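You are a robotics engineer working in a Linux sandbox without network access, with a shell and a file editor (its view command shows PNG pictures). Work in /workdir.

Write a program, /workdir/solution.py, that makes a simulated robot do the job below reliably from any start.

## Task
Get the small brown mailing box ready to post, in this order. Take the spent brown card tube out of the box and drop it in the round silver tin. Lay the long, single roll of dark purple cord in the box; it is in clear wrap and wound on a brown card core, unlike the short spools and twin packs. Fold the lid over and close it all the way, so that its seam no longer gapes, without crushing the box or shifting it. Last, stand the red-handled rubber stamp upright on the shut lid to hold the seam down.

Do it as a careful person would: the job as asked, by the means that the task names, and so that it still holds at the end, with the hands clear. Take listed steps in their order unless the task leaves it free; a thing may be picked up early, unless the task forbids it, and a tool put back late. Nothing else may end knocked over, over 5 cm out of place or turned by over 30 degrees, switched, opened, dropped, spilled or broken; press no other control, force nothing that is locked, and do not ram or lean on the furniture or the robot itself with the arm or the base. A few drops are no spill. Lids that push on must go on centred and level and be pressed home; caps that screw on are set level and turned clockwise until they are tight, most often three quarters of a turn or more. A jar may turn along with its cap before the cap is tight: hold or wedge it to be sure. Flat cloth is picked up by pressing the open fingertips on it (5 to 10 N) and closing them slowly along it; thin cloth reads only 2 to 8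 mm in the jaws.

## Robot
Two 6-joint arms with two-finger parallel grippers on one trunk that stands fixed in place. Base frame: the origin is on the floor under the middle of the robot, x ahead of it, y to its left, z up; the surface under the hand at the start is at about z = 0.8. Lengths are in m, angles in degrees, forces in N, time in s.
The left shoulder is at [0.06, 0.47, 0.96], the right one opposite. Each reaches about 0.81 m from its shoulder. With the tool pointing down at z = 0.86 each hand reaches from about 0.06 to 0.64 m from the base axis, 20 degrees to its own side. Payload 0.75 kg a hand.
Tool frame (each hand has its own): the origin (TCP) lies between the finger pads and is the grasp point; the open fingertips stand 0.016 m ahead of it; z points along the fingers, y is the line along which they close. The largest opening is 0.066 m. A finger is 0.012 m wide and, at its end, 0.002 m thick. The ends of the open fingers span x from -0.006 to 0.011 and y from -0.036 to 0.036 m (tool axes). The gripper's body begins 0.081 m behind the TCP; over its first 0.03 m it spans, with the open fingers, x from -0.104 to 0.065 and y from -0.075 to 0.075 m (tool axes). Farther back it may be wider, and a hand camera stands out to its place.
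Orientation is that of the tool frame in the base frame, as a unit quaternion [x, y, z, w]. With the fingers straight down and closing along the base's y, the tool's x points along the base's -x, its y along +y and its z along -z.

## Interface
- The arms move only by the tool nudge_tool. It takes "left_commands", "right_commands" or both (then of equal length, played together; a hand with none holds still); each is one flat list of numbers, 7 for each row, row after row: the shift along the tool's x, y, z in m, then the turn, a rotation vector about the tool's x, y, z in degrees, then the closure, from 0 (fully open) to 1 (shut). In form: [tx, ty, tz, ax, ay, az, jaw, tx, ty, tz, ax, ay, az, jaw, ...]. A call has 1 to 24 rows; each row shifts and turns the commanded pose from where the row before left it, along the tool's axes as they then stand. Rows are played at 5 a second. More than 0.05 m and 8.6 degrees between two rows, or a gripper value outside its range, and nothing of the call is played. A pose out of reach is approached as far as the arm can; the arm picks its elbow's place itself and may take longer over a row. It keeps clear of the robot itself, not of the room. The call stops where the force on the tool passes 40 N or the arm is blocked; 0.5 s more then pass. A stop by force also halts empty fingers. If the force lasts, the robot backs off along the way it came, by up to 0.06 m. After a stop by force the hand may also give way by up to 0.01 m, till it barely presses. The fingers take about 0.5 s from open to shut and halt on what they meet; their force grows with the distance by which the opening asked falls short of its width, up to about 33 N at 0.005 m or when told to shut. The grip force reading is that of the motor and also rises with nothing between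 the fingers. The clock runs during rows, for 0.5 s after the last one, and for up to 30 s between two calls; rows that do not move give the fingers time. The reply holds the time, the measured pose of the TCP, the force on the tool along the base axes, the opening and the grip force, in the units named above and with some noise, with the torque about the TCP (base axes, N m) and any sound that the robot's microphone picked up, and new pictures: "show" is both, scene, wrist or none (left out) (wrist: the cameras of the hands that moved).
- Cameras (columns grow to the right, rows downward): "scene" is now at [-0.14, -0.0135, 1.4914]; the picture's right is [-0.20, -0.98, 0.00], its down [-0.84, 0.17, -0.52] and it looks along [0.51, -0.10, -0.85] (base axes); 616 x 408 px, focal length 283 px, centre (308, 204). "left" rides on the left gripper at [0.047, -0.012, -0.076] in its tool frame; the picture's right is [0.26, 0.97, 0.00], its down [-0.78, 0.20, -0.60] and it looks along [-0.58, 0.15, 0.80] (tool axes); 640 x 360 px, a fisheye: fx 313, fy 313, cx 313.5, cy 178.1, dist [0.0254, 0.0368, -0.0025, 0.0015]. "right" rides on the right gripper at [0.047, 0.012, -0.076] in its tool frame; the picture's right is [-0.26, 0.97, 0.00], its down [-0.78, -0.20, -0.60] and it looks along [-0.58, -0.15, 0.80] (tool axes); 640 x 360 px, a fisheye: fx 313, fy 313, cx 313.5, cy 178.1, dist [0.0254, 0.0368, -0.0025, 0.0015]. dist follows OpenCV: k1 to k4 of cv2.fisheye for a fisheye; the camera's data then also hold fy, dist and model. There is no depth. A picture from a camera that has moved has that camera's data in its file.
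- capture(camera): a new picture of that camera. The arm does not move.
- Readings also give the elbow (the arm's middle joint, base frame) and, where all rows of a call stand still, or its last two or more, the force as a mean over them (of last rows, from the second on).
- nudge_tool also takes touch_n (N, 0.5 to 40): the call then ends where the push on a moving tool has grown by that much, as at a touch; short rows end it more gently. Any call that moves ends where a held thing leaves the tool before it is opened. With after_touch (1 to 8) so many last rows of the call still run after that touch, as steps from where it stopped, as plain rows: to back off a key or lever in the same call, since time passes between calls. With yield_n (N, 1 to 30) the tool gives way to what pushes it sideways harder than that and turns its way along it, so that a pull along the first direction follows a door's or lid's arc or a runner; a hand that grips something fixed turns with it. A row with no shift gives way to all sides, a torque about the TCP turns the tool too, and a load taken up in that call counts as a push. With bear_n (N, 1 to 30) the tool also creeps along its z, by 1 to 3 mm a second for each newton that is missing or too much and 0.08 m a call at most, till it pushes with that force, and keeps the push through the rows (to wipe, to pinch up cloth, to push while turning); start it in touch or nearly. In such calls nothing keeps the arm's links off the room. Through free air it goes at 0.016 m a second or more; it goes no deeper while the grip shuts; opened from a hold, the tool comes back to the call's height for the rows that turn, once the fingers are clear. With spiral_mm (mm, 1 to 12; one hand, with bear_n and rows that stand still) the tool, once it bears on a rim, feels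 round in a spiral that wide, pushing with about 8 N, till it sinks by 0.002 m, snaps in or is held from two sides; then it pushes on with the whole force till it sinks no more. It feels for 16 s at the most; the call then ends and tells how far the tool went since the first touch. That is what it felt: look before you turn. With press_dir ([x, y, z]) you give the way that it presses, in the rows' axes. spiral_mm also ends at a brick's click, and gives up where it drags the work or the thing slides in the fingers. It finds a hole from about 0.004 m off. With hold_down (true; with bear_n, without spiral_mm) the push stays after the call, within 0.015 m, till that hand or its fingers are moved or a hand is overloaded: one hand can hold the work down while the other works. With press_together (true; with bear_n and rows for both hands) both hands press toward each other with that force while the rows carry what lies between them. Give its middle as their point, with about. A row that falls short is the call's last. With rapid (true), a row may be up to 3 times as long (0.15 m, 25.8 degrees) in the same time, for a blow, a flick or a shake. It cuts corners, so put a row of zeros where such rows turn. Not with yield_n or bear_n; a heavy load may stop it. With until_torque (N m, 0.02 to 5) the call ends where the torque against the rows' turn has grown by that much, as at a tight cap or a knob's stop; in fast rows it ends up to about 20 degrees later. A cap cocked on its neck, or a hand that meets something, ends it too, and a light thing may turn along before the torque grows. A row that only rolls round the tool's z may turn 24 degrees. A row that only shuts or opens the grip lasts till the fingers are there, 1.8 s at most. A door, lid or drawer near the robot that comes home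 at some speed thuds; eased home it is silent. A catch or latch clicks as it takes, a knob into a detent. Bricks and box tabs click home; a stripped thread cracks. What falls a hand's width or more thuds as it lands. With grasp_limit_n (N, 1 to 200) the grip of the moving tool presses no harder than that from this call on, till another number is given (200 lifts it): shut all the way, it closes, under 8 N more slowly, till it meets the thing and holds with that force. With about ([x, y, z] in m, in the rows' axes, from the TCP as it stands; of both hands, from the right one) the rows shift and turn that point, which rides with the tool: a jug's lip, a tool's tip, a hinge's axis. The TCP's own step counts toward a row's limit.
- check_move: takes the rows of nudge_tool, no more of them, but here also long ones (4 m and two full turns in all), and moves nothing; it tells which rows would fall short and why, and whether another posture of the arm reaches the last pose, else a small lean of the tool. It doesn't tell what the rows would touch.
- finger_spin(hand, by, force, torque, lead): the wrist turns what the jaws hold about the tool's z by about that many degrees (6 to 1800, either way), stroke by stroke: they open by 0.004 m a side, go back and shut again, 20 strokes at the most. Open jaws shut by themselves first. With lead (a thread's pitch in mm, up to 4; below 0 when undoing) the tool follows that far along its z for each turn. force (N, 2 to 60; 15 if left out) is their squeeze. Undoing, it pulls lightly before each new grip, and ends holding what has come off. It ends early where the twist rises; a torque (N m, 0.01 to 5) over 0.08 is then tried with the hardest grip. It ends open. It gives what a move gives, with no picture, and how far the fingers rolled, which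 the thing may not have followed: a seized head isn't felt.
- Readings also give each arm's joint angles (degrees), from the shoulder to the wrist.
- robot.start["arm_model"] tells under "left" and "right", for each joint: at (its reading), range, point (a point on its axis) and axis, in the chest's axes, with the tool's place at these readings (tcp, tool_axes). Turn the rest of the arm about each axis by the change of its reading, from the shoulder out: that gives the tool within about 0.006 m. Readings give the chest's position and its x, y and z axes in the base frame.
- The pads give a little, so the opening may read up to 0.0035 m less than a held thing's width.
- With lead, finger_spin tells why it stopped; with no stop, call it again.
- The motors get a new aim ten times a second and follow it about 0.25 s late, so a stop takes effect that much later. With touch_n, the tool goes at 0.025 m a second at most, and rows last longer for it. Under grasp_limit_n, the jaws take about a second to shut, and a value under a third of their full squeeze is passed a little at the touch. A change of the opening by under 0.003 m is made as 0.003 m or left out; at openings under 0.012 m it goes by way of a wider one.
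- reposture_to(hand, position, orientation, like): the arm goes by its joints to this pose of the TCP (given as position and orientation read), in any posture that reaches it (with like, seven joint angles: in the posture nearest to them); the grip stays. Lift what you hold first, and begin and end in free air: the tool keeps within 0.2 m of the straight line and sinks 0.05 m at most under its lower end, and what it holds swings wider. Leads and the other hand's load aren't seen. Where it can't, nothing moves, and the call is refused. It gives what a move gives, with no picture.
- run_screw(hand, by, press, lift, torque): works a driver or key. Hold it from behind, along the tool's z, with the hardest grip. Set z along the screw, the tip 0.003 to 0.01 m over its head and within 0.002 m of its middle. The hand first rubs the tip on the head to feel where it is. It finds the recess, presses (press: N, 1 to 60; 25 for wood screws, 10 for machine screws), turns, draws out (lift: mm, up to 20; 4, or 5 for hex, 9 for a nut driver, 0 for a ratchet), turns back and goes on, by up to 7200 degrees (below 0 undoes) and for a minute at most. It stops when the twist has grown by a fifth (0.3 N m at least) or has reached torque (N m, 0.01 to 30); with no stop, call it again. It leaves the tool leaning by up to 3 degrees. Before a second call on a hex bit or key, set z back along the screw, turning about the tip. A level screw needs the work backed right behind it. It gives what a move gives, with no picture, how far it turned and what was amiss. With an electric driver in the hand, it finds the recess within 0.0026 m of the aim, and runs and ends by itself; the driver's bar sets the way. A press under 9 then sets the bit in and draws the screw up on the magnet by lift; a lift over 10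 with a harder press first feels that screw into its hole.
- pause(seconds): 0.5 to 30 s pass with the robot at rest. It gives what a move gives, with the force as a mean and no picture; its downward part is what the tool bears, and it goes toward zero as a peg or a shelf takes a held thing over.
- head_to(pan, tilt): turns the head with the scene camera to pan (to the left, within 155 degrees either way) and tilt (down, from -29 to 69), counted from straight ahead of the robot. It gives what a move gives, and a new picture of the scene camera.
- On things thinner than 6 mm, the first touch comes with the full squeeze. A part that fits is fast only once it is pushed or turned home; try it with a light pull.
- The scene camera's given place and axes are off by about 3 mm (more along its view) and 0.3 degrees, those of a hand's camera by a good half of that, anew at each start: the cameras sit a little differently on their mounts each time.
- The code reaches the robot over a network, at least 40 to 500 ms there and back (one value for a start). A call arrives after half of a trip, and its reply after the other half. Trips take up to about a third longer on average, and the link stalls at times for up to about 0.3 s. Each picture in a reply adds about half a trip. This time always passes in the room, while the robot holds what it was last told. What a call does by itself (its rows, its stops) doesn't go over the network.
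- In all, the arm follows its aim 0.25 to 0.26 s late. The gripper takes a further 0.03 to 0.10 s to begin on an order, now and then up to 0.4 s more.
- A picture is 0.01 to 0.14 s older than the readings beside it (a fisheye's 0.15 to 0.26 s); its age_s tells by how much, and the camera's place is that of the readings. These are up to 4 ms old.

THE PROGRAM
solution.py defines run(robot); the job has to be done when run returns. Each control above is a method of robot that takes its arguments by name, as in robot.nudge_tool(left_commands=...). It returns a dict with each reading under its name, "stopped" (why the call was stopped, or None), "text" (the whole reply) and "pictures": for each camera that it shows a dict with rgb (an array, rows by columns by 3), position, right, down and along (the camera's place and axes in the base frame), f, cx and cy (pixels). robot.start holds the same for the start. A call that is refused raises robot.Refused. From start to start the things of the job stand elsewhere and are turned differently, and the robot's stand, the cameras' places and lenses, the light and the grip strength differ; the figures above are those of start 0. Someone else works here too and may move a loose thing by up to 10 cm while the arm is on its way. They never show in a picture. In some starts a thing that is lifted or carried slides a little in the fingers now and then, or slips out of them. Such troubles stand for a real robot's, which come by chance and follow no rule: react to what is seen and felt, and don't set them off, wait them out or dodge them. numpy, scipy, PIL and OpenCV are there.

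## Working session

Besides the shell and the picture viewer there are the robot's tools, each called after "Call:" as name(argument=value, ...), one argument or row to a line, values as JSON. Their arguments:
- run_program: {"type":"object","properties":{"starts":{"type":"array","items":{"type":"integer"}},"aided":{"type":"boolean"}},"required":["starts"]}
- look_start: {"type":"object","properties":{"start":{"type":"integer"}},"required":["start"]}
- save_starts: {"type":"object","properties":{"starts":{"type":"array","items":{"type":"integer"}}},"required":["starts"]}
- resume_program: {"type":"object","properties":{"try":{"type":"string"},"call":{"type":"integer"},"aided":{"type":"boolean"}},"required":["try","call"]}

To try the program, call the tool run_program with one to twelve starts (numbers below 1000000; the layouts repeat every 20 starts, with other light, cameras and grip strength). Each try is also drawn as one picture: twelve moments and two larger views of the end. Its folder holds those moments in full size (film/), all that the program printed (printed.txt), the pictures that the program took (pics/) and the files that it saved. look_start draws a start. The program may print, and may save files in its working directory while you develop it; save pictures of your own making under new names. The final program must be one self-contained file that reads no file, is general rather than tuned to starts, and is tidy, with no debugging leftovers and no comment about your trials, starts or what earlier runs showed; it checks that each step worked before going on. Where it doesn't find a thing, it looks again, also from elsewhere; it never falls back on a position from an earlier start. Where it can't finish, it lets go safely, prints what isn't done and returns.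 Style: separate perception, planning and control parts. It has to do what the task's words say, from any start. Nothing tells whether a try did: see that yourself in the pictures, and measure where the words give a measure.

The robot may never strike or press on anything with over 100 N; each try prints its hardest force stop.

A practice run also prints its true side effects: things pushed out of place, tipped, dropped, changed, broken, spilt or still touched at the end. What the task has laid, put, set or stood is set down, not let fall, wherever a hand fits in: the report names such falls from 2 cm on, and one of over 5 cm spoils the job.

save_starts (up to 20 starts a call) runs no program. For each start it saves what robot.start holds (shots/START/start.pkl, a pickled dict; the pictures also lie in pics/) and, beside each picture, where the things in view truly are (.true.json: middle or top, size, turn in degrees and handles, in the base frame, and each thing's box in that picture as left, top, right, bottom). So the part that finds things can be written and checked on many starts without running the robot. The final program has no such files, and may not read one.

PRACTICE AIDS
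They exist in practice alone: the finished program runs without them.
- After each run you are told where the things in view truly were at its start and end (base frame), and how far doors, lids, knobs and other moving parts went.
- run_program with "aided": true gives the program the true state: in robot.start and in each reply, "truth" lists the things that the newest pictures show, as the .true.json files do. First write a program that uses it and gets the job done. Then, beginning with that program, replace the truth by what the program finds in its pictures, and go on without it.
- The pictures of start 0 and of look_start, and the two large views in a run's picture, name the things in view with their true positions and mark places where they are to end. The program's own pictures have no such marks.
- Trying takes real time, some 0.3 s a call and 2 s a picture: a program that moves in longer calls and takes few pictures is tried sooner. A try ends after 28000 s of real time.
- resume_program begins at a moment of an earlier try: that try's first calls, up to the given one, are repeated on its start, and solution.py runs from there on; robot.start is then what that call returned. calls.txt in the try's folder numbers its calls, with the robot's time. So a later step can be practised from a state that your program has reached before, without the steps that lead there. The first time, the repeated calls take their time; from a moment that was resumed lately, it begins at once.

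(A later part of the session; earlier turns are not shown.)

```bash
cd /workdir; cat src/40_plan.py
```

```text
# ======================================================================== planning

HOVER = 0.04          # how far back from a grasp the hand takes its last look
HEADROOM = 0.026      # how far over a rim a load hangs before it is lowered
TIP = np.array([0.003, 0.0, 0.018])
EYE, GAZE = np.array([0.047, 0.0, -0.076]), np.array([-0.434, 0.0, 0.901])
BODY = np.concatenate([edge_points(cuboid((-0.028, 0.028), (-0.075, 0.075), (-0.111, -0.081)), 9),
                       edge_points(cuboid((-0.104, 0), (-0.028, 0.028), (-0.111, -0.081)), 6),
                       edge_points(cuboid((0.028, 0.065), (-0.034, 0.034), (-0.111, -0.07)), 4),
                       lathe([(0.045, -z) for z in np.arange(0.12, 0.26, 0.02)], 12)])

# The attitudes of the tool that are tried, and what each costs for leaning oddly.
ANGLES = cuboid(range(-180, 180, 15), range(-54, 67, 8), range(-24, 25, 8))
ATTITUDES = np.array([attitude(*angles) for angles in ANGLES])
ODDNESS = abs(ANGLES[:, 1] - 18) / 16 + abs(ANGLES[:, 2]) / 7

# Where a thing is to go: the spot under its middle, the ways that its z may point (None for any),
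# the shifts from there at which it may be let go, the rim to pass over, the thing that the spot is in or on,
# and the way out from there for each metre of height.
Goal = namedtuple("Goal", "spot ways shifts rim landmark exit", defaults=(UP,))
Transfer = namedtuple("Transfer", "cost arm grasp release goal")


class Kinematics:
    """An arm as waist, shoulder, elbow and a wrist whose three axes meet."""

    FLANGE = np.array([[0.0, 0.0, 1.0], [0.0, 1.0, 0.0], [-1.0, 0.0, 0.0]])
    LOW, HIGH = np.array([-150, -150, 28, -120, 12, -160]), np.array([150, -14, 150, 120, 118, 160])

    def __init__(self, start, side):
        model = start["arm_model"][side]
        shoulder, elbow, wrist = np.array(model["point"])[[1, 3, 5]]
        self.shoulder = shoulder + start["chest position"]
        self.upper, self.fore = np.linalg.norm(elbow - shoulder), np.linalg.norm(wrist - elbow)
        self.hand = np.linalg.norm(model["tcp"] - wrist)

    def joints(self, pose):
        """The joint angles for a pose, or for arrays of positions and axes."""
        a, b = self.upper, self.fore
        x, y, z = (pose[0] - self.hand * pose[1][..., 2] - self.shoulder).T
        far = np.sqrt(x * x + y * y + z * z).clip(0.05, a + b - 0.001)
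        waist = np.arctan2(y, x)
        rise = np.arctan2(z, np.hypot(x, y)) + np.arccos((a * a + far * far - b * b) / (2 * a * far))
        bend = np.arccos((far * far - a * a - b * b) / (2 * a * b))
        fore = Rotation.from_euler("ZY", np.transpose([waist, bend - rise])).inv().as_matrix()
        wrist = np.moveaxis(fore @ pose[1] @ self.FLANGE.T, (-2, -1), (0, 1))
        return np.degrees([waist, -rise, bend, np.arctan2(wrist[1, 0], -wrist[2, 0]),
                           np.arccos(wrist[0, 0].clip(-1, 1)), np.arctan2(wrist[0, 1], wrist[0, 2])]).T

    def pose(self, joints):
        upper = turn("ZY", joints[:2])
        fore = upper @ rotation([0, joints[2], 0])
        axes = fore @ turn("XYX", joints[3:]) @ self.FLANGE
        return self.shoulder + self.upper * upper[:, 0] + self.fore * fore[:, 0] + self.hand * axes[:, 2], axes

    def strain(self, *poses):
        """What the worst of the poses costs for a twisted wrist and for joints near the end of their range."""
        joints = np.array([self.joints(pose) for pose in poses])
        room = np.minimum(joints - self.LOW, self.HIGH - joints).min(-1)
        cost = 0.7 * (12 - room).clip(0) + abs(joints[..., 3]) / 40 + abs(joints[..., 5]) / 45
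        return np.where(room < 0, np.inf, cost).max(0)

    def lifted(self, pose, heights):
        """The pose raised by each of the heights, as far as the joints' ranges allow."""
        joints = self.joints((pose[0] + np.outer(heights, UP), np.array([pose[1]] * len(heights))))
        return [self.pose(row) for row in joints.clip(np.minimum(self.LOW, joints[0]), np.maximum(self.HIGH, joints[0]))]

    def sweep(self, start, end, step):
        """Poses on the way that the joints take from start to end, each kept in its range."""
        first, last = self.joints(start), self.joints(end).clip(self.LOW, self.HIGH)
        count = max(len(between(start, end, step, 500 * step)), int(abs(last - first).max() / (500 * step)))
        return [self.pose(joints) for joints in np.linspace(first, last, count + 1)[1:]]


def hand_points(width, load=None):
    """Points all over the hand and over its load, in the tool frame."""
    blocks = load.blocks() if load else []
    return np.concatenate([*finger_points(width), BODY]
                          + [placed(pose, edge_points(cuboid(*zip(low, high)), 5)) for pose, low, high in blocks])


class Room:
    """How far each place over the bench is from the nearest of some blocks, up to FAR."""

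    CELL, UNIT, FAR = 0.002, 0.0002, 0.035
    CORNER, LAST = np.array([0.1, -0.64, TABLE - 0.01]), np.array([290, 640, 135])

    def __init__(self, blocks):
        self.gaps = np.full(self.LAST + 1, self.FAR / self.UNIT, np.uint8)
        for (position, axes), low, high in blocks:
            corners = placed((position, axes), cuboid(*zip(low, high)))
            span = tuple(map(slice, self.cells(corners.min(0) - self.FAR), self.cells(corners.max(0) + self.FAR) + 1))
            lines = [first + self.CELL * cells for first, cells in zip(self.CORNER - position, np.ogrid[span])]
            squares = 0
            for axis, least, most in zip(axes.T, low, high):
                along = sum(np.float32(line * share) for line, share in zip(lines, axis) if abs(share) > 1e-4)
                squares = squares + np.maximum(least - along, along - most).clip(0) ** 2
            self.gaps[span] = np.minimum(self.gaps[span], np.sqrt(squares) / self.UNIT)

    def cells(self, points):
        return np.rint((points - self.CORNER) / self.CELL).astype(int).clip(0, self.LAST)

    def clearance(self, pose, points):
        """The least distance of the tool's points from the blocks."""
        return self.gaps[tuple(self.cells(placed(pose, points)).T)].min() * self.UNIT

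    def risk(self, poses, points, margin=0.011):
        """What it costs that the tool comes nearer to the blocks than the margin."""
        gap = np.inf
        for pose in poses:
            gap = min(gap, self.clearance(pose, points))
            if gap < 0.001:
                return np.inf
        return 16 * max(0, 1 - gap / margin) ** 1.5


def ranked(costs, surcharge, bound, count=1):
    """The cheapest options under the bound as (total cost, index); the slow surcharge is asked sparingly."""
    best = []
    for index in np.argsort(costs):
        if costs[index] >= (best[-1][0] if len(best) == count else bound):
            break
        total = costs[index] + surcharge(index)
        if total < bound:
            best = sorted(best + [(total, index)])[:count]
    return best


def route(kinematics, start, goal, points, room, step, margin=0.025):
    """The way to the goal that rises no more than it takes to keep the margin, as far as that can be kept."""
    ends = [(pose[0], room.clearance(pose, points) - 0.003) for pose in (start, goal)]

    def shortfall(pose):
        wanted = min(margin, *(gap + 0.3 * np.linalg.norm(pose[0] - position) for position, gap in ends))
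        return max(0, wanted - room.clearance(pose, points))

    way = [start] + kinematics.sweep(start, goal, 0.006)
    if any(map(shortfall, way)):
        lifts = np.arange(0, 0.24, 0.006)
        columns = [kinematics.lifted(pose, lifts) for pose in way]
        costs = np.array([[shortfall(pose) for pose in column] for column in columns]) * 5000 + 25 * lifts + 1
        way = [columns[station][level] for station, level in cheapest_profile(costs)]
    return thinned(way + [goal], step, 7)


def cheapest_profile(costs):
    """The cells (station, level) of the cheapest walk through all stations that begins and ends on level 0."""
    levels = np.arange(costs.shape[1])
    totals, entries = np.where(levels == 0, 0.0, np.inf), []
    for column in costs:
        sums = np.cumsum(column)
        options = totals[:, None] + abs(sums - sums[:, None]) + column[np.minimum.outer(levels, levels)]
        totals = options.min(0)
        entries.append(options.argmin(0))
    cells, level = [], 0
    for station in reversed(range(len(costs))):
        entry = entries[station][level]
        cells += [(station, passed) for passed in np.linspace(level, entry, abs(entry - level) + 1, dtype=int)]
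        level = entry
    return cells[::-1]


def viewpoint(arm, bench, point, tool, distance):
    """A pose, with axes near the given ones, whose camera looks at the point from that far; or None."""
    tools = np.concatenate([[tool], ATTITUDES[(ANGLES[:, 2] == 0) & (ANGLES[:, 1] > -20)]])
    positions = point - tools @ (EYE + distance * GAZE)
    turns = np.degrees(Rotation.from_matrix(tools @ tool.T).magnitude())
    flatness = np.degrees(np.arccos(-(tools @ GAZE)[:, 2]))
    costs = arm.kinematics.strain((positions, tools)) + turns / 10 + (flatness - 46).clip(0) / 4
    points, room = hand_points(arm.OPEN, arm.load), Room(bench.blocks(type(arm.load)))
    screens = bench[Box].blocks() if Box in bench else []

    def surcharge(index):
        pose = positions[index], tools[index]
        return room.risk([pose], points, 0.03) + 15 * screened(placed(pose, EYE), point[None], screens)[0]

    return next(((positions[index], tools[index]) for _, index in ranked(costs, surcharge, 50)), None)


def heading(tool):
    """The yaw of the tool's attitude."""
    return bearing(-tool[:, 0])


def lowest_tip(tools, width):
    """How far the lower fingertip is above the TCP."""
    return (tools[..., 2, :] @ cuboid((-0.002, 0.007), (-width / 2, width / 2), [0.017]).T).min(-1)


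def backed(pose, distance):
    return moved(pose, -distance * pose[1][..., 2])


def in_hand(grasp, thing):
    """The thing in the tool frame, as the closing fingers will centre and turn it."""
    position, axes = chained(inverse(grasp), thing.pose())
    handle = placed((position, axes), thing.handle()) * [1, 0, 1]
    axes = swing(axes[:, 2], unit(axes[:, 2] * [1, 0, 1])) @ axes
    return thing.at(handle - axes @ thing.handle(), axes)


def plan_grasps(arm, bench, room, thing, count):
    """The cheapest poses in which to close the fingers on the thing, as (cost, pose)."""
    axis, handle = thing.pose()[1][:, 2], placed(thing.pose(), thing.handle())
    tools = turn("Z", [bearing(axis) * (abs(axis[2]) < 0.9)]) @ ATTITUDES
    square = abs(tools[:, :, 1] @ axis) < np.sin(np.radians(thing.SKEW))
    tools, oddness = (np.repeat(values[square], len(thing.GRIPS), 0) for values in (tools, ODDNESS))
    along, beside, short = np.resize(thing.GRIPS, (len(tools), 3)).T[..., None]
    poses = handle + along * axis + beside * tools[:, :, 1] - short * tools[:, :, 2], tools
    costs = (oddness + (250 * abs(along) + 550 * abs(beside) + 250 * short).ravel()
             + arm.kinematics.strain(poses, backed(poses, HOVER), moved(poses, 0.05 * UP)))
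    opening = bench.opening(thing)
    costs[poses[0][:, 2] + lowest_tip(tools, opening) < bench.floor(handle, type(thing)) + 0.001] = np.inf
    points, between_tips = hand_points(opening), cuboid((-0.002, 0.007), np.arange(-0.5, 0.5, 0.04) * opening, [0.017])

    def surcharge(index):
        pose = poses[0][index], tools[index]
        if room.clearance(pose, between_tips) < 0.001:
            return np.inf
        return room.risk([pose, backed(pose, HOVER / 2), backed(pose, HOVER), moved(pose, 0.03 * UP)], points)

    return [(cost, (poses[0][index], tools[index])) for cost, index in ranked(costs, surcharge, 30, count)]


def over_rim(release, load, goal):
    """The pose over the release in which the load hangs clear of the goal's rim."""
    bottom = placed(release, np.concatenate(load.corners()))[:, 2].min()
    return moved(release, goal.exit * (goal.rim + HEADROOM - bottom))


def plan_release(arm, room, load, goal, width, near=None):
    """The cheapest pose, if possible with axes near the given ones, in which to let go of the load."""
    tools, costs = ATTITUDES, ODDNESS
    if near is not None:
        tools = np.concatenate([[near], tools])
        costs = np.r_[0, costs] / 2 + np.degrees(Rotation.from_matrix(tools @ near.T).magnitude()) / 5
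    if goal.ways is not None:
        axes = tools @ load.pose()[1][:, 2]
        wanted = goal.ways[(axes @ goal.ways.T).argmax(1)]
        close = (axes * wanted).sum(1) > np.cos(np.radians(10))
        tools, costs = (swing(axes, wanted) @ tools)[close], costs[close]
    corners = tools @ np.concatenate(load.corners()).T
    bottoms = np.minimum(corners[:, 2].min(1), lowest_tip(tools, width) - 0.001)
    positions = goal.spot - np.c_[(corners.min(2) + corners.max(2))[:, :2] / 2, bottoms]
    positions = np.concatenate([positions + shift for shift in goal.shifts])
    tools = np.concatenate([tools] * len(goal.shifts))
    rise = goal.exit * (goal.rim + HEADROOM - goal.spot[2])
    costs = (np.concatenate([costs + shift @ shift / 0.012 ** 2 for shift in goal.shifts])
             + arm.kinematics.strain((positions, tools), (positions + rise, tools)))
    points = hand_points(width + load.SLACK)

    def surcharge(index):
        return room.risk([(positions[index] + rise * share, tools[index]) for share in (0, 0.3, 0.6, 1)], points)

    return next(((cost, (positions[index], tools[index])) for cost, index in ranked(costs, surcharge, 30)),
                (np.inf, None))


def plan_holds(arms, bench, room, thing):
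    """The cheapest grasps of all arms, as (cost, arm, pose)."""
    holds = [(cost, arm, grasp) for arm in arms for cost, grasp in plan_grasps(arm, bench, room, thing, 60)]
    return sorted(holds, key=lambda hold: hold[0])


def plan_transfer(holds, room, thing, goal):
    """The cheapest way to take the thing to the goal by one of the holds."""
    best = Transfer(np.inf, None, None, None, goal)
    for cost, arm, grasp in holds:
        if cost < best.cost:
            extra, release = plan_release(arm, room, in_hand(grasp, thing), goal, thing.WIDTH)
            if cost + extra < best.cost:
                best = Transfer(cost + extra, arm, grasp, release, goal)
    return best


def free_spots(bench, kind, near):
    """Bare spots on the bench, apart from each other, the nearest to a point first."""
    spots = np.insert(grid(0.3, 0.02) + [0.3, near[1]], 2, TABLE, axis=1)
    taken = np.concatenate([edge_points(corners, 8) for thing in bench.others(kind) for corners in thing.corners()])
    chosen = []
    for spot in sorted(spots[abs(spots[:, 0] - 0.34) < 0.09], key=lambda spot: np.linalg.norm(spot - near)):
        if (all(np.linalg.norm(spot - other) > 0.09 for other in chosen)
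                and np.linalg.norm((taken - spot)[:, :2], axis=1).min() > 0.07):
            chosen.append(spot)
            yield spot


def on_bench(spot, axes):
    return Goal(spot, axes[None, :, 2], np.zeros((1, 3)), TABLE, None)


def plan_move(arms, bench, thing, goal):
    """The transfer to the goal or, if that is awkward, to a stop on the bench from which it is easier."""
    room = Room(bench.blocks(type(thing)))
    holds = plan_holds(arms, bench, room, thing)
    best = plan_transfer(holds, room, thing, goal)
    bound = best.cost - 6
    for spot in itertools.islice(free_spots(bench, type(thing), thing.middle()), 4):
        for height, axes in thing.stops():
            if holds and bound > max(12, holds[0][0] + 2):
                first, stopped = plan_transfer(holds, room, thing, on_bench(spot, axes)), thing.at(spot + height * UP, axes)
                if first.cost < bound:
                    onward = plan_transfer(plan_holds(arms, bench, room, stopped), room, stopped, goal)
                    if onward.cost < bound:
                        best, bound = first, max(first.cost, onward.cost)
    return best


def plan_nudge(arms, bench, thing):
    """An arm, the pose in which its shut fingertips stand behind the thing, and the shift that draws it out."""
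    balls, room = thing.balls(), Room(bench.blocks(type(thing)))
    middle, ways = balls.mean(0), lathe([(1, 0)], 24)
    ahead = balls + np.multiply.outer([0.007, 0.014, 0.021], ways)[:, :, None]
    openness = bench.wall_gaps(ahead).clip(0, 0.035) - 0.1 * abs(ahead[..., 0] - 0.36)
    way = ways[openness.mean((0, 2)).argmax()]
    for behind in np.arange(0.004, 0.07, 0.001):
        tip = middle - behind * way
        spans = np.linalg.norm((balls - tip)[:, :2], axis=1)
        tip[2] = balls[spans.argmin(), 2] + 0.4 * thing.BALL
        if spans.min() > thing.BALL + 0.012 or bench.wall_gaps(tip) < 0.0025:
            break
    shift = way * min(2 * behind + 0.004, 0.032)
    points = hand_points(0)
    points, poses = points[points[:, 2] < 0.005], (tip - ATTITUDES @ TIP, ATTITUDES)

    def surcharge(index):
        pose = poses[0][index] + 0.003 * way, ATTITUDES[index]      # the fingers may brush the wall
        return room.risk([pose, backed(pose, HOVER / 2), backed(pose, HOVER), moved(pose, shift)], points)

    options = []
    for arm in arms:
        costs = ODDNESS / 2 + 3 * abs(ATTITUDES[:, :, 0] @ way) + arm.kinematics.strain(poses, backed(poses, HOVER))
        options += [(cost, arm, (poses[0][index], ATTITUDES[index])) for cost, index in ranked(costs, surcharge, 35)]
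    return *min(options, key=lambda option: option[0], default=(0, None, None))[1:], shift


def plan_fold(arms, bench):
    """An arm, and the poses in which its shut fingertips push the lid over and ease it home."""
    box = bench[Box]
    angles = np.r_[np.arange(box.angle + 20, 12, -5), np.arange(10, -1, -0.6)]
    tips = np.array([placed(box.opened(angle).lid(), [0.088, 0, 0.001]) for angle in angles])
    level = ANGLES[:, 2] == 0
    tools, points = ATTITUDES[level], hand_points(0)
    points = points[points[:, 2] < -0.035]
    stages = [(tip, Room(bench.blocks(Box) + box.opened(min(angle, box.angle)).blocks()))
              for tip, angle in zip(tips[::3], angles[::3])]

    def surcharge(index):
        tool = tools[index]
        return max(room.risk([(tip - tool @ TIP, tool)], points, 0.015) for tip, room in stages)

    options = []
    for arm in arms:
        costs = ODDNESS[level] + arm.kinematics.strain(*((tip - tools @ TIP, tools) for tip, _ in stages))
        options += [(cost, arm, tools[index]) for cost, index in ranked(costs, surcharge, 30)]
    if not options:
        return None, []
    _, arm, tool = min(options, key=lambda option: option[0])
    return arm, [(tip - tool @ TIP, tool) for tip in tips]
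```

```bash
cd /workdir; cat src/50_control.py
```

```text
# ======================================================================== control


class Slipped(Exception):
    """The load has left the fingers."""


class Arm:
    """One arm, moved by the true pose of its tool; load is what it holds, in the tool frame.

    Each joint has to be led by its PLAY in the way that it moves; sag is what it falls short by
    beyond that, and offsets are what the pictures show its reading to be off by.
    """

    PLAY = np.array([0.15, 0.4, 0.48, 0.22, 0.25, 0.2])
    OPEN = 0.066

    def __init__(self, robot, side):
        self.robot, self.side, self.reply, self.load = robot, side, robot.start, None
        self.kinematics = Kinematics(robot.start, side)
        self.offsets, self.sag, self.way = np.zeros(6), np.zeros(6), np.zeros(6)
        self.aim = self.kinematics.joints(self.reading())
        self.jaw = float(np.clip(1 - self.width() / self.OPEN, 0, 1))
        self.home = np.array([0.22, np.copysign(0.45, self.kinematics.shoulder[1]), 1.05]), attitude(0)

    def width(self):
        return self.reply[f"{self.side}_width"]

    def reading(self):
        return (np.array(self.reply[f"{self.side}_position"]),
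                Rotation.from_quat(self.reply[f"{self.side}_orientation"]).as_matrix())

    def joints(self):
        return self.kinematics.joints(self.reading()) + self.offsets

    def pose(self):
        return self.kinematics.pose(self.joints())

    def holds(self, thing):
        return thing.WIDTHS[0] < self.width() < thing.WIDTHS[1]

    def lead(self, pose):
        """How far the aim has to be ahead of the joints; the shoulder's load and friction grow with the reach."""
        reach = np.linalg.norm((backed(pose, self.kinematics.hand)[0] - self.kinematics.shoulder)[:2])
        return self.sag + self.PLAY * self.way + np.eye(6)[1] * (0.9 - reach * (3.2 - 1.6 * self.way[1]))

    def play(self, rows, **options):
        """Play one call; returns whether it ran to its end."""
        commands = {f"{self.side}_commands": np.ravel([[*row, self.jaw] for row in rows]).astype(float).tolist()}
        self.reply = self.robot.nudge_tool(**commands, **{"show": "none", **options})
        stopped = self.reply["stopped"]
        if stopped:
            self.aim = self.kinematics.joints(self.reading())
        elif "bear_n" in options:
            self.way = np.clip((self.kinematics.joints(moved(self.pose(), -0.005 * UP)) - self.joints()) / 0.15, -1, 1)
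            self.aim = self.kinematics.joints(self.reading()) + self.lead(self.pose())
        if self.load and stopped:
            self.reply = self.robot.pause(seconds=1.0)
        if self.load and not self.holds(self.load):
            raise Slipped
        return not stopped

    def wait(self, rows=1, **options):
        return self.play(np.zeros((rows, 6)), **options)

    def follow(self, poses, free=True):
        """Go through the poses, a row each; returns whether nothing stopped it.

        At the end of a move through free air the arm learns its sag.
        """
        joints, aim, rows = self.joints(), self.kinematics.pose(self.aim), []
        for pose in poses:
            goal = self.kinematics.joints(pose)
            self.way = np.clip(self.way + (goal - joints) / 0.15, -1, 1)
            joints, self.aim = goal, goal - self.offsets + self.lead(pose)
            for position, axes in between(aim, self.kinematics.pose(self.aim), 0.049, 8.4):
                rows.append([*(position - aim[0]) @ aim[1], *rotation_vector(aim[1].T @ axes)])
                aim = position, axes
        if not all(self.play(rows[first:first + 24]) for first in range(0, len(rows), 24)):
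            return False
        if free:
            self.sag = np.clip(self.sag + 0.7 * (joints - self.joints()), -2, 2)
        return True

    def go(self, pose, step=0.008):
        return self.follow(between(self.pose(), pose, step, 4))

    def settle(self, pose, tolerance=0.002):
        """Go to the pose, and make up for what the soft joints fall short by."""
        for _ in range(3):
            if np.linalg.norm(self.pose()[0] - pose[0]) < tolerance:
                break
            if not self.go(pose, 0.006):
                return False
        return True

    def feel_floor(self, floor):
        """Sink till a fingertip touches the floor, and correct the offsets by that; returns whether it did."""
        def gap():
            return self.pose()[0][2] + lowest_tip(self.pose()[1], self.width()) - floor

        self.bear_down(gap() + 0.012, 3)
        if gap() > 0.016:
            return False
        self.offsets = self.offsets + self.kinematics.joints(moved(self.pose(), -gap() * UP)) - self.joints()
        return True

    def rise(self, height, way=UP):
        return self.follow(self.kinematics.sweep(self.pose(), moved(self.pose(), height * way), 0.008))

    def bear_down(self, depth, force, way=-UP):
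        """Sink by feel, by the depth and a little more at most, and press with the force."""
        self.wait(min(int(depth / 0.0032) + 4, 24), bear_n=force, press_dir=(way @ self.pose()[1]).tolist())

    def drag(self, shift, force):
        """Move by the shift while pressing down with the force."""
        axes = self.pose()[1]
        self.play([[*shift @ axes / 10, 0, 0, 0]] * 10, bear_n=force, press_dir=(-UP @ axes).tolist())

    def grip(self, width, force=15.0):
        jaw = float(np.clip(1 - width / self.OPEN, 0, 1))
        if jaw != self.jaw:
            self.jaw = jaw
            self.wait(2, grasp_limit_n=force)

    def span(self):
        """How wide the load may be between the fingers once it rests."""
        return max(self.width(), self.load.WIDTH)

    def let_go(self):
        width, self.load = self.span() + self.load.SLACK, None
        self.grip(width)

    def look(self, spread):
        """The view of the hand's camera, in which the joints' offsets may be off by the spread."""
        self.wait(show="wrist")
        picture = self.reply["pictures"][self.side]
        view = HandView(picture, self.kinematics, self.reading(), self.offsets, self.width())
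        view.spread = spread
        return view
```

```bash
cd /workdir; cat src/60_job.py
```

```text
# ======================================================================== the job

# How far the joints' offsets may be off: before any look, after one elsewhere, and after one close by.
UNKNOWN = np.array([1.2, 1.2, 1.5, 2.0, 2.0, 3.0])
ROUGH = np.array([0.4, 0.4, 0.4, 1.0, 1.0, 1.0])
FINE = np.array([0.15, 0.15, 0.15, 0.3, 0.3, 0.3])
SEEN = 0.5            # the least rating of a sighting that is believed
SHUT = 2.2            # the most that the lid's angle may measure when it is shut


class Unfinished(Exception):
    """The job can't go on."""


def in_tin(bench):
    spot = np.r_[bench[Tin].state[:2], TABLE + Tin.FLOOR]
    return Goal(spot, None, np.outer([0.005, 0.011, 0.017, 0.035], UP), TABLE + Tin.HEIGHT, Tin)


def in_box(bench):
    """The hand goes in and out at a slant, to get under the flap of the open lid."""
    position, (ahead, across, _) = bench[Box].pose()[0], bench[Box].pose()[1].T
    return Goal(position + (Box.FLOOR + 0.002) * UP, np.outer([1, -1], across),
                np.outer(np.arange(-0.012, 0.007, 0.002), ahead), TABLE + Box.HEIGHT, Box, UP + 0.3 * ahead)


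def on_lid(bench):
    spot = placed(bench[Box].opened(0).lid(), [0.069, 0, 0.001])
    return Goal(spot, UP[None], np.zeros((1, 3)), spot[2], Box)


def arrived(bench, thing, goal):
    """Whether the thing rests, pointing as it should, in or on the goal's landmark."""
    corners, axis = np.concatenate(thing.corners()), thing.pose()[1][:, 2]
    if goal.rim > goal.spot[2]:
        return bench[goal.landmark].inset(corners).min() > -0.006 and corners[:, 2].max() < goal.rim + 0.003
    return np.linalg.norm((thing.middle() - goal.spot)[:2]) < 0.02 and (goal.ways @ axis).max() > 0.98


class Job:
    def __init__(self, robot):
        self.robot, self.bench, self.calibrations = robot, Bench(), {}
        self.arms = [Arm(robot, side) for side in ("left", "right")]
        self.steps = [("drop the card tube in the tin", lambda: self.deliver(Tube, in_tin)),
                      ("lay the roll of cord in the box", lambda: self.deliver(Roll, in_box)),
                      ("close the lid", self.shut_lid),
                      ("stand the stamp on the lid", lambda: self.deliver(Stamp, on_lid))]

    # ---------------------------------------------------------------- getting about

    def travel(self, arm, goal):
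        for other in self.arms:
            if other is not arm and goal is not arm.home:
                self.park(other)
        points, room = hand_points(arm.width(), arm.load), Room(self.bench.blocks(type(arm.load)) + Bench.STOCK)
        for _ in range(3):
            if arm.follow(route(arm.kinematics, arm.pose(), goal, points, room, 0.015 if arm.load else 0.03)):
                return
        raise Unfinished(f"the {arm.side} arm is blocked")

    def park(self, arm):
        if np.linalg.norm(arm.pose()[0] - arm.home[0]) > 0.06:
            self.travel(arm, arm.home)

    def nearest_arm(self, point):
        """The arm that holds something or else the one nearest to the point, and easy axes for its tool there."""
        arm = min(self.arms, key=lambda arm: (not arm.load, np.linalg.norm(point - arm.kinematics.shoulder)))
        return arm, attitude(bearing(point - arm.kinematics.shoulder), 15)

    # ---------------------------------------------------------------- looking

    def look_at(self, arm, point, tool, distance, spread):
        pose = viewpoint(arm, self.bench, point, tool, distance)
        if pose:
            self.travel(arm, pose)
            if not arm.load:
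                arm.grip(arm.OPEN)
        return self.look(arm, spread)

    def look(self, arm, spread):
        """The hand's view; it also shows where the hand's load is now."""
        view = arm.look(spread)
        if arm.load:
            sighting = find_in_hand(view, arm.load)
            if sighting.rating > 0.35:
                arm.load = sighting.thing
            self.bench[type(arm.load)] = arm.load.at(*chained(arm.pose(), arm.load.pose()))
        return view

    def overview(self, pan=0, tilt=52):
        return View(self.robot.head_to(pan=pan, tilt=tilt)["pictures"]["scene"])

    def further_views(self, near, small):
        """Views from the head, unless the thing is small, and from the hands over all of the bench."""
        for pan, tilt in () if small else ((0, 52), (25, 42), (-25, 42)):
            for arm in self.arms:
                self.park(arm)
            yield self.overview(pan, tilt)
        spots = [near, *cuboid((0.28, 0.44), np.arange(-0.4, 0.41, 0.16), [TABLE + 0.02])]
        for spot in sorted(spots, key=lambda spot: np.linalg.norm(spot - near)):
            arm, tool = self.nearest_arm(spot)
            if not arm.load:
                yield self.look_at(arm, spot, attitude(heading(tool), -10), 0.28, FINE)

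    def search(self, kind):
        """Put the thing on the bench wherever it seems to be, and yield each time, till no view is left."""
        near = self.bench[kind].middle() if kind in self.bench else np.r_[WORK_AREA.mean(0), TABLE]
        for view in self.further_views(near, kind is Tube):
            sighting = find(view, self.bench, kind, near, 1.0)
            if sighting.rating > SEEN:
                self.bench[kind] = sighting.thing
                yield
        raise Unfinished(f"the {kind.NAME} is nowhere to be seen")

    def survey(self):
        for arm in self.arms:
            self.park(arm)
        view, middle = self.overview(), np.r_[WORK_AREA.mean(0), TABLE]
        for kind in (Box, Tin, Stamp, Roll):
            sighting = find(view, self.bench, kind, middle, 1.0)
            if sighting.rating > SEEN:
                self.bench[kind] = sighting.thing
            else:
                next(self.search(kind))
        self.bench[Tube] = Tube(placed(self.bench[Box].pose(), UP * (Box.FLOOR + Tube.LENGTH / 2)))

    def has_moved(self, kind):
        """Whether the head's camera finds the box or the tin in a new place; if so, the bench is updated."""
        before = self.bench[kind]
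        sighting = find(self.overview(), self.bench, kind, before.middle(), 0.03)
        if sighting.rating < SEEN:
            next(self.search(kind))
        elif np.linalg.norm(sighting.thing.corners()[0] - before.corners()[0], axis=1).max() > 0.004:
            self.bench[kind] = before.at(*sighting.thing.pose())
        return self.bench[kind] is not before

    def calibrate(self, arm):
        """Look at the box from the hand and from the head, which gives the arm's offsets and the lid's angle."""
        hints = self.search(Box)
        for _ in range(6):
            point, across = self.bench[Box].middle() + 0.015 * UP, self.bench[Box].pose()[1][:, 1] * -arm.home[0][1]
            view = self.look_at(arm, point, attitude(bearing(across), 20), 0.28, UNKNOWN)
            if self.has_moved(Box):
                continue
            sighting = align(view, self.bench, Box, 0.03, (-8, -4, 0, 4, 8))
            if sighting.rating > SEEN:
                self.bench[Box] = self.bench[Box].opened(sighting.thing.angle)
                arm.offsets = self.calibrations[arm] = sighting.error
                return
            next(hints)
        raise Unfinished("the mailing box can't be made out")

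    def still_there(self, arm, view, kind, tolerance):
        """Whether the hand's view shows the thing about where it was; if so, it corrects the arm's offsets."""
        sighting = align(view, self.bench, kind, 0.015)
        there = sighting.rating > SEEN and np.linalg.norm(view.tool(sighting.error)[0] - view.tool()[0]) < tolerance
        if there:
            arm.offsets = view.error = sighting.error
        return there

    def in_place(self, arm, view, kind):
        """Whether the box or the tin is where it was, as the hand's view or else the head shows it."""
        return self.still_there(arm, view, kind, 0.012) or not self.has_moved(kind)

    def inspect(self, arm, kind, tool):
        """Find a portable thing from close by."""
        hints = self.search(kind)
        while True:
            if arm not in self.calibrations:
                self.calibrate(arm)
            arm.offsets = self.calibrations[arm]
            point = self.bench[kind].middle()
            holder = self.bench.holder(point)
            target = (point + self.bench[holder or kind].middle()) / 2
            view = self.look_at(arm, target, attitude(heading(tool), kind.LEAN), 0.23 if holder is Box else 0.19, ROUGH)
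            if holder:
                self.in_place(arm, view, holder)
            view.spread = FINE / 3
            sighting = find(view, self.bench, kind, point, 0.13)
            if sighting.rating > SEEN:
                self.bench[kind] = sighting.thing
                return
            next(hints)
            arm, tool = self.nearest_arm(self.bench[kind].middle())

    # ---------------------------------------------------------------- handling

    def hover(self, arm, kind, pose, tolerance):
        """Go short of the pose and look at the thing from there; returns whether it is still in its place."""
        if arm not in self.calibrations:
            self.calibrate(arm)
        arm.offsets = self.calibrations[arm]
        self.travel(arm, backed(pose, HOVER))
        arm.settle(backed(pose, HOVER), 0.004)
        return self.still_there(arm, self.look(arm, ROUGH), kind, tolerance)

    def pick(self, arm, kind, grasp, misses):
        """Take the thing; returns whether the hand has it. After two misses, it needn't show up in the last look."""
        thing = self.bench[kind]
        arm.grip(self.bench.opening(thing))
        if not self.hover(arm, kind, grasp, 0.008 + 0.003 * misses) and misses < 2:
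            return False
        if self.close_in(arm, grasp, self.bench.floor(thing.middle(), kind)):
            arm.grip(0, thing.SQUEEZE)
            if arm.holds(thing):
                arm.load = in_hand(arm.pose(), thing)
                arm.rise(0.025)
                arm.offsets = self.calibrations[arm]
                return True
            arm.grip(self.bench.opening(thing))
        arm.go(backed(grasp, HOVER))
        return False

    def nudge(self, kind):
        """Draw the thing into the open with a fingertip; returns whether a hand could get there."""
        arm, pose, shift = plan_nudge(self.arms, self.bench, self.bench[kind])
        if not arm:
            return False
        arm.grip(0, 5)
        self.hover(arm, kind, pose, 0.01)
        if arm.settle(backed(pose, 0.018)):
            arm.bear_down(0.007, 2, pose[1][:, 2])
            start = arm.pose()
            above = start[0][2] - pose[0][2]
            if above > 0.004:       # the tip has come down on the thing, not behind it
                arm.drag(shift, 4)
            else:
                arm.follow(between(start, moved(start, shift - min(above, 0) * UP), 0.004, 4), free=False)
        arm.rise(HOVER, -pose[1][:, 2])
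        self.bench[kind] = self.bench[kind].at(*moved(self.bench[kind].pose(), shift / 2))
        return True

    @staticmethod
    def close_in(arm, grasp, floor):
        """Bring the open fingers to the grasp; where that is low over the bench, they go down to touch it."""
        if not arm.settle(backed(grasp, HOVER / 2 + 0.005)):
            return False
        if floor > TABLE or grasp[0][2] + lowest_tip(grasp[1], arm.width()) > TABLE + 0.012:
            return arm.settle(grasp) and np.linalg.norm(arm.pose()[0] - grasp[0]) < 0.009
        return arm.go(moved(grasp, 0.008 * UP)) and arm.feel_floor(TABLE)

    def put(self, arm, goal_on, tool):
        """Set the load down at the goal and let go of it; returns whether that could be done."""
        kind = type(arm.load)
        for _ in range(5):
            goal, room = goal_on(self.bench), Room(self.bench.blocks(kind))
            _, release = plan_release(arm, room, arm.load, goal, arm.span(), tool)
            if not release:
                return False
            if kind is Roll:
                self.turn_load(arm, room, release[1])
            self.travel(arm, over_rim(release, arm.load, goal))
            view, tool = self.look(arm, ROUGH), release[1]
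            if goal.landmark and not self.in_place(arm, view, goal.landmark):
                continue
            _, release = plan_release(arm, room, arm.load, goal, arm.span(), tool)
            if release and degrees_between(tool, release[1]) < 12 and self.lower(arm, release, goal):
                self.bench[kind] = arm.load.at(*chained(arm.pose(), arm.load.pose()))
                arm.let_go()
                arm.rise(goal.rim - goal.spot[2] + 0.04, goal.exit)
                return True
        return False

    def turn_load(self, arm, room, tool):
        """Turn a long load on the spot if there is room, so that it passes over the box's wall end on."""
        turned = arm.pose()[0], tool
        if (degrees_between(arm.pose()[1], tool) > 30 and arm.kinematics.strain(turned) < 12
                and not room.risk([turned], hand_points(arm.width(), arm.load), 0.015)):
            self.travel(arm, turned)

    def lower(self, arm, release, goal):
        """Bring the load down to the release; if it meets something on the way, go back up."""
        hover = over_rim(release, arm.load, goal)
        done = arm.settle(hover, 0.005) and arm.settle(moved(hover, -0.012 * goal.exit))
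        if goal.rim > goal.spot[2]:
            done = done and arm.go(release, 0.005)
        elif done:
            arm.bear_down(arm.pose()[0][2] - release[0][2] + 0.008, 3)
        if done and arm.pose()[0][2] - release[0][2] < 0.015:
            return True
        arm.go(hover)
        return False

    def put_aside(self, arm):
        """Set the load down on a bare spot of the bench."""
        thing = arm.load.at(*chained(arm.pose(), arm.load.pose()))
        axes = max((axes for _, axes in thing.STANCES), key=lambda axes: abs(axes[:, 2] @ thing.axes[:, 2]))
        for spot in itertools.islice(free_spots(self.bench, type(thing), thing.middle()), 4):
            if self.put(arm, lambda bench: on_bench(spot, axes), arm.pose()[1]):
                return
        raise Unfinished(f"there is no room to set the {thing.NAME} down")

    def note_slip(self, arm):
        """Expect the load on whatever is under the hand, and take the hand away from it."""
        kind, point = type(arm.load), placed(arm.pose(), arm.load.middle())
        height, axes = kind.STANCES[0]
        self.bench[kind], arm.load = kind(np.r_[point[:2], self.bench.floor(point, kind) + height], axes), None
        arm.rise(0.05)
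        for container in (Box, Tin):
            self.has_moved(container)

    # ---------------------------------------------------------------- the steps

    def deliver(self, kind, goal_on):
        """Bring a thing to its goal, from wherever it is or gets to, till a look shows it set down there."""
        room = Room(self.bench.blocks(kind))
        holds = plan_holds(self.arms, self.bench, room, self.bench[kind])
        plan = plan_transfer(holds, room, self.bench[kind], goal_on(self.bench))
        arm, tool = (plan.arm, plan.grasp[1]) if plan.arm else self.nearest_arm(self.bench[kind].middle())
        misses, fallen = 0, False
        for rounds_left in reversed(range(16)):
            self.inspect(arm, kind, tool)
            goal = goal_on(self.bench)
            if arrived(self.bench, self.bench[kind], goal) and not (fallen and rounds_left > 4):
                return
            plan = plan_move(self.arms, self.bench, self.bench[kind], goal)
            if not plan.arm or misses > 2:
                if not self.nudge(kind) and not arrived(self.bench, self.bench[kind], goal):
                    break
                misses = 0
                continue
            arm, tool = plan.arm, plan.grasp[1]
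            try:
                if not self.pick(arm, kind, plan.grasp, misses):
                    misses += 1
                    continue
                misses, fallen, tool = 0, False, plan.release[1]
                if not self.put(arm, goal_on if plan.goal is goal else lambda bench: plan.goal, tool):
                    self.put_aside(arm)
            except Slipped:
                fallen = kind is not Tube
                self.note_slip(arm)
        raise Unfinished(f"the {kind.NAME} would not get to its place")

    def shut_lid(self):
        """Fold the lid over with a fingertip and press it home, till a look shows it shut."""
        for force in (4, 6, 8):
            arm, stroke = plan_fold(self.arms, self.bench)
            if not arm:
                raise Unfinished("no hand can get at the lid")
            arm.grip(0, 5)
            self.travel(arm, stroke[0])
            if arm.follow(stroke, free=False):
                arm.bear_down(0.006, force)
            self.bench[Box] = self.bench[Box].opened(0)
            arm.rise(0.04)
            self.calibrate(arm)
            from_head = find(self.overview(), self.bench, Box, self.bench[Box].middle(), 0.01).thing
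            if (self.bench[Box].angle + from_head.angle) / 2 < SHUT:
                return
        raise Unfinished("the lid would not shut")

    def do(self):
        self.survey()
        while self.steps:
            self.steps[0][1]()
            self.steps.pop(0)

    def withdraw(self):
        """Leave both hands empty and clear of the things."""
        for arm in self.arms:
            try:
                if arm.load:
                    self.put_aside(arm)
            except Slipped:
                self.note_slip(arm)
            except Unfinished:
                arm.bear_down(0.06, 3)
                arm.let_go()
                arm.rise(0.06)
        for arm in self.arms:
            self.park(arm)


def run(robot):
    job = Job(robot)
    for stage in (job.do, job.withdraw):
        try:
            stage()
        except (Unfinished, Slipped, robot.Refused) as trouble:
            print(f"Stopped: {trouble}.")
    print("Not done: " + "; ".join(name for name, _ in job.steps) + "." if job.steps else "The box is ready to post.")
```

```bash
cd /workdir; ls dev runs; cat dev/mk.sh dev/drop.py dev/o.sh dev/ed.py; cat dev/v.py; cat dev/hist.py; cat dev/rec.py 2>/dev/null
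```

```text
dev:
an2.py
an3.py
base.py
common.py
ctl0.py
drop.py
drops.py
e1.py
e2.py
e3.py
e4.py
e5.py
ed.py
efit.py
exp1.py
exp2.py
exp3.py
exp4.py
exp5.py
exp6.py
exp7.py
exp8.py
exp9.py
f1.py
f2.py
f3.py
f4.py
f5.py
f6.py
f7.py
f8.py
fing.py
g1.py
g2.py
g3.py
g4.py
g5.py
g6.py
hist.py
kin.py
lib.py
ls.py
m.png
m2.png
mk.sh
mont.py
o.sh
p1.py
p2.py
q1.py
q10.py
q11.py
q12.py
q13.py
q14.py
q15.py
q16.py
q2.py
q3.py
q4.py
q5.py
q6.py
q7.py
q8.py
q9.py
r1.py
r2.py
r3.py
rec.py
ref.pkl
refind.py
s1.py
s2.py
s3.py
s4.py
s5.py
shape.py
t1.py
t2.py
t3.py
tab.py
trace.py
truecam.py
truestart.py
truth.py
v.py

runs:
002_start1
003_start0
004_start0
005_start0
005_start1
005_start15
005_start2
005_start5
006_start0
006_start1
006_start2
006_start5
007_start0
008_start0
008_start5
009_start0
010_start0
011_start17
011_start3
011_start8
012_start1
013_start1
013_start8
014_start0
014_start22
014_start23
014_start25
014_start30
014_start35
015_start5
016_start25
017_start22
017_start23
017_start25
017_start30
017_start35
017_start37
018_start40
018_start41
018_start43
018_start44
018_start46
018_start48
018_start49
018_start57
019_start100
019_start101
019_start102
019_start104
019_start106
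019_start109
019_start110
019_start115
019_start117
019_start118
020_start40
020_start41
020_start44
020_start46
020_start49
020_start57
#!/bin/bash
# mk.sh [extras] -> traced solution.py ; mk.sh final -> clean
cd /workdir
if [ "$1" = final ]; then cat src/*.py > solution.py; else cat src/*.py dev/trace.py "$@" dev/rec.py > solution.py; fi
python3 -m py_compile solution.py && wc -l solution.py


# practice only: let go in mid carry, to rehearse the recovery
DROPS = {Tube: 1, Roll: 1, Stamp: 1}
def _drops():
    travel, play, state = Job.travel, Arm.play, {}
    def t(self, arm, goal):
        rng = state.setdefault('rng', np.random.default_rng(int(abs(self.robot.start['left_position'][0] * 1e4 + self.robot.start['right_joint angles'][0] * 77))))
        kind = type(arm.load)
        state['armed'] = bool(arm.load) and DROPS[kind] > 0 and not (np.linalg.norm(goal[0] - arm.pose()[0]) < 0.01 and rng.random() < 0.8)
        try: return travel(self, arm, goal)
        finally: state['armed'] = False
    def p(self, rows, **o):
        if not (state.get('armed') and self.load and len(rows) > 6): return play(self, rows, **o)
        state['armed'] = False; DROPS[type(self.load)] -= 1
        k = int(state['rng'].integers(3, len(rows) + 1)); rows = (list(rows) + [np.zeros(6)] * 2)[:k + 2][:24]; k = len(rows) - 2
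        jaw = float(1 - min(self.width() + 0.014, 0.066) / 0.066)
        cmd = np.ravel([[*row, 1.0 if i < k - 1 else jaw] for i, row in enumerate(rows)]).astype(float).tolist()
        self.reply = self.robot.nudge_tool(**{self.side + '_commands': cmd}, show='none')
        print(' %3d DROP %s row %d at %s' % (len(REC.log) - 1, self.load.NAME, k, self.pose()[0].round(3)))
        self.aim = self.kinematics.joints(self.reading()); self.jaw = jaw
        raise Slipped
    Job.travel, Arm.play = t, p
    def do(self):
        self.survey()
        for name, step in list(self.steps):
            try: step(); self.steps = [s for s in self.steps if s[0] != name]
            except Unfinished as e:
                print('Stopped:', e)
                if 'lid' in name: raise
    Job.do = do
_drops()
#!/bin/bash
# o.sh run [from [to]] : compact trace
awk -v a=${2:-0} -v b=${3:-9999} '{n=($1=="!")?$2:$1} (n+0>=a && n+0<=b) || n !~ /^[0-9]+$/' /workdir/runs/$1/out.txt | grep -v -E "^ *[0-9]+ (${SKIP:-go|grip . 0.066|XX}) " | sed -E 's/ +/ /g; s/=> None //; s/ 0s$//; s/\[ /[/g; s/ \]/]/g; s/([^0-9])0\.([0-9])/\1.\2/g; s/\. / /g; s/\.\]/]/g; s/left/L/g; s/right/R/g' | cut -c1-170
def sub(f,*pairs):
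    f='/workdir/src/'+[x for x in __import__('os').listdir('/workdir/src') if x.startswith(f)][0] if len(f)==2 else f
    s=open(f).read()
    for a,b in pairs:
        assert s.count(a)==1,(f,a,s.count(a))
        s=s.replace(a,b)
    open(f,'w').write(s)
import sys,pickle,time; sys.path.insert(0,'/workdir/dev')
from lib import load; globals().update(load()); exec(open('/workdir/dev/truth.py').read())
np.set_printoptions(suppress=True,linewidth=200)
def reading(s,h): return np.array(s[h+'_position']),Rotation.from_quat(s[h+'_orientation']).as_matrix()
def hview(log,s,h,offsets=np.zeros(6)):
    v=HandView(s['pictures'][h],Kinematics(log[0],h),reading(s,h),np.array(offsets,float),s[h+'_width']); v.rgb=s['pictures'][h]['rgb']; return v
def draw(v,things,z=1.5,pts=(),text=''):
    im=cv2.resize(v.rgb[...,::-1],None,fx=z,fy=z,interpolation=cv2.INTER_CUBIC)
    dot=lambda q,c,r=3: cv2.circle(im,tuple(np.round(((q.clip(-999,9999)+.5)*z-.5)*4).astype(int)),r,c,-1,cv2.LINE_AA,2)
    for t in things:
        o=Outline(v,t,2 if v.fisheye is None else 4); sh=v.sees(o.pixels)
        for q,s_ in zip(o.pixels,sh): dot(q,(0,255,0) if s_ else (0,0,255))
    for p in pts: dot(v.project(np.array(p)),(0,255,255),10)
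    cv2.putText(im,text,(4,16),0,.55,(0,255,255),2)
    return im
def sheet(ims,c,f='/workdir/dev/m.png'):
    ims=list(ims); h=max(i.shape[0] for i in ims); w=max(i.shape[1] for i in ims)
    ims=[cv2.copyMakeBorder(i,0,h-i.shape[0],0,w-i.shape[1],0) for i in ims]
    while len(ims)%c: ims.append(ims[0]*0)
    cv2.imwrite(f,np.vstack([np.hstack(ims[i:i+c]) for i in range(0,len(ims),c)]))
def getlog(r): return pickle.load(open(f'/workdir/runs/{r}/log.pkl','rb'))
def calib(v,things,reach=36):
    best=None
    for roll in range(-8,9,4):
        v.error=np.r_[0.,0,0,0,0,roll]; v.spread=np.array([1.5,1.5,2,2,2,2.])
        sc=slide_onto(v,things[0],reach,priors_of(v,things[:1]))
        if best is None or sc>best[0]: best=(sc,v.error.copy())
    v.error=best[1]; pr=priors_of(v,things); pr[:6]=0; v.spread=np.array([1.5,1.5,2,2,2,4.])
    refine(v,things[:1],pr[:13],(10,8,5)); return refine(v,things,pr)
def sview(s):
    v=View(s['pictures']['scene']); v.rgb=s['pictures']['scene']['rgb']; return v
def alltruth(log,upto=None):
    T={}
    for s in log[::-1]: T=truths(s,T)
    if upto is not None:
        for s in log[:upto+1]: T=truths(s,T)
    return T
SCENES=[('006_start0',3),('006_start1',3),('006_start2',3),('006_start5',3),('011_start3',4),('011_start8',4),('011_start17',4)]
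KIND=dict(box=Box,tin=Tin,roll=Roll,stamp=Stamp,tube=Tube)
def benchof(T): return Bench({KIND[k]:t for k,t in T.items()})
def cal(log,c,h):
    v=hview(log,log[c],h); v.spread=np.array([1.5,1.5,2,2,2,4.]); return align(v,benchof(alltruth(log,c)),Box,.03,(-8,-4,0,4,8)).error
def seen(log,i,k=0,z=1.5,extra=()):
    s=log[i]; nm,r,(kind,st,ax),e=s['seen'][k]; t=globals()[kind](); t.state,t.axes=st,ax
    h=[c for c in s['pictures']][0]
    v=sview(s) if h=='scene' else hview(log,s,h)
    if nm=='find_in_hand': rgb=v.rgb; v=v.from_tool(); v.rgb=rgb
    else: v.error=e
    return draw(v,[t,*extra],z,text='%d %s %.2f'%(i,nm,r))
def ang(x): return '<%d,%d,%d>'%tuple(np.round(Rotation.from_matrix(x@np.diag([-1.,1,-1])).as_euler('ZYX',degrees=True)*[1,-1,1]))
def rowsof(log,i,h):
    p=reading(log[i-1],h); out=[]
    for r in np.reshape(log[i]['call'][1][h+'_commands'],(-1,7)): p=(p[0]+p[1]@r[:3],p[1]@rotation(r[3:6])); out.append(p)
    return out
from v import *
N={'kraft mailing box':'box','spent card core':'tube','scrap tin':'tin','rubber stamp':'stamp','wrapped purple cone':'roll'}
def hist(r,only=None):
    log=getlog(r); last={}; out=[]
    for i,s in enumerate(log):
        for t in s.get('truth',[]):
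            if t['name'] in N and 'centre' in t: n=N[t['name']]; v=np.r_[np.array(t['centre'])*1e3,t['yaw'],t['tilt']]
            elif t['name']=='mailing box lid': n='lid'; v=np.array([t['now']])
            else: continue
            if only and n not in only: continue
            if n not in last or (abs(v-last[n][1])[:3]).max()>1.5: out.append('%s%s %s %s'%('%d-'%last[n][0] if n in last else '',i,n,v.round().astype(int))) if n in last else 0; last[n]=[i,v]
            else: last[n][0]=i
    print(r,re.sub(r' +',' ',' | '.join(out)))
import re
def slides(r):
    log=getlog(r); out=[]
    for h in ('left','right'):
        last=None
        for i,s in enumerate(log):
            c=s['call'][1]; jaw=c[h+'_commands'][-1] if h+'_commands' in c else None
            if jaw is not None and jaw<1: last=None
            if jaw!=1: continue
            p=reading(s,h)
            for t in s.get('truth',[]):
                if t['name'] in N and 'centre' in t and N[t['name']] in('tube','roll','stamp'):
                    q=(t['centre']-p[0])@p[1]*1e3; a=turn('ZY',[t['yaw']+90,t['tilt']])[:,2]@p[1]
                    if np.linalg.norm(q)<45 or (last and last[0]==t['name']):
                        if last and last[0]==t['name'] and np.linalg.norm(q-last[1])>3 and np.linalg.norm(last[1])<45: out.append('%d %s %s>%s'%(i,N[t['name']],last[1].round().astype(int),q.round().astype(int)))
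                        last=(t['name'],q)
    print(r,'slides:',re.sub(r' +',' ',' | '.join(out)))
if __name__=='__main__':
    for r in sys.argv[2:]:
        if sys.argv[1]=='slides': slides(r)
        else: hist(r,None if sys.argv[1]=='all' else sys.argv[1].split(','))


class _Recorder:
    def __init__(self, robot):
        self._r = robot; self.start = robot.start; self.Refused = robot.Refused; self.log = []
        self._add('start', {}, robot.start)
    def _add(self, name, kw, s):
        d = {k: v for k, v in s.items() if k not in ('pictures',)}
        d['pictures'] = {c: dict(p) for c, p in s.get('pictures', {}).items()}
        d['call'] = (name, kw); self.log.append(d)
    def __getattr__(self, name):
        f = getattr(self._r, name)
        def g(**kw):
            assert len(self.log) < 330, 'too many calls'
            s = f(**kw); self._add(name, kw, s); return s
        return g
_run = run
def run(robot):
    import pickle, traceback
    np.set_printoptions(suppress=True, linewidth=200)
    r = _Recorder(robot); globals()['REC'] = r
    import io, contextlib
    buf = io.StringIO(); tb = None
    with contextlib.redirect_stdout(buf):
        try: _run(r)
        except Exception: tb = traceback.format_exc()
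    open('out.txt', 'w').write(buf.getvalue() + (tb or ''))
    print('\n'.join(l[:200] for l in buf.getvalue().splitlines() if not l.startswith(('left', 'right', ' ', '#')))[-900:])
    if tb: print(tb[-500:])
    pickle.dump(r.log, open('log.pkl', 'wb'))
```

```bash
cd /workdir; ls runs/020*; ls runs/020/* | head -40
```

```text
runs/020_start40:
calls.txt
film
film.png
log.pkl
out.txt
pics
printed.txt
solution.py

runs/020_start41:
calls.txt
film
film.png
log.pkl
out.txt
pics
printed.txt
solution.py

runs/020_start44:
calls.txt
film
film.png
log.pkl
out.txt
pics
printed.txt
solution.py

runs/020_start46:
calls.txt
film
film.png
log.pkl
out.txt
pics
printed.txt
solution.py

runs/020_start49:
calls.txt
film
film.png
log.pkl
out.txt
pics
printed.txt
solution.py

runs/020_start57:
calls.txt
film
film.png
log.pkl
out.txt
pics
printed.txt
solution.pyls: cannot access 'runs/020/*': No such file or directory
```

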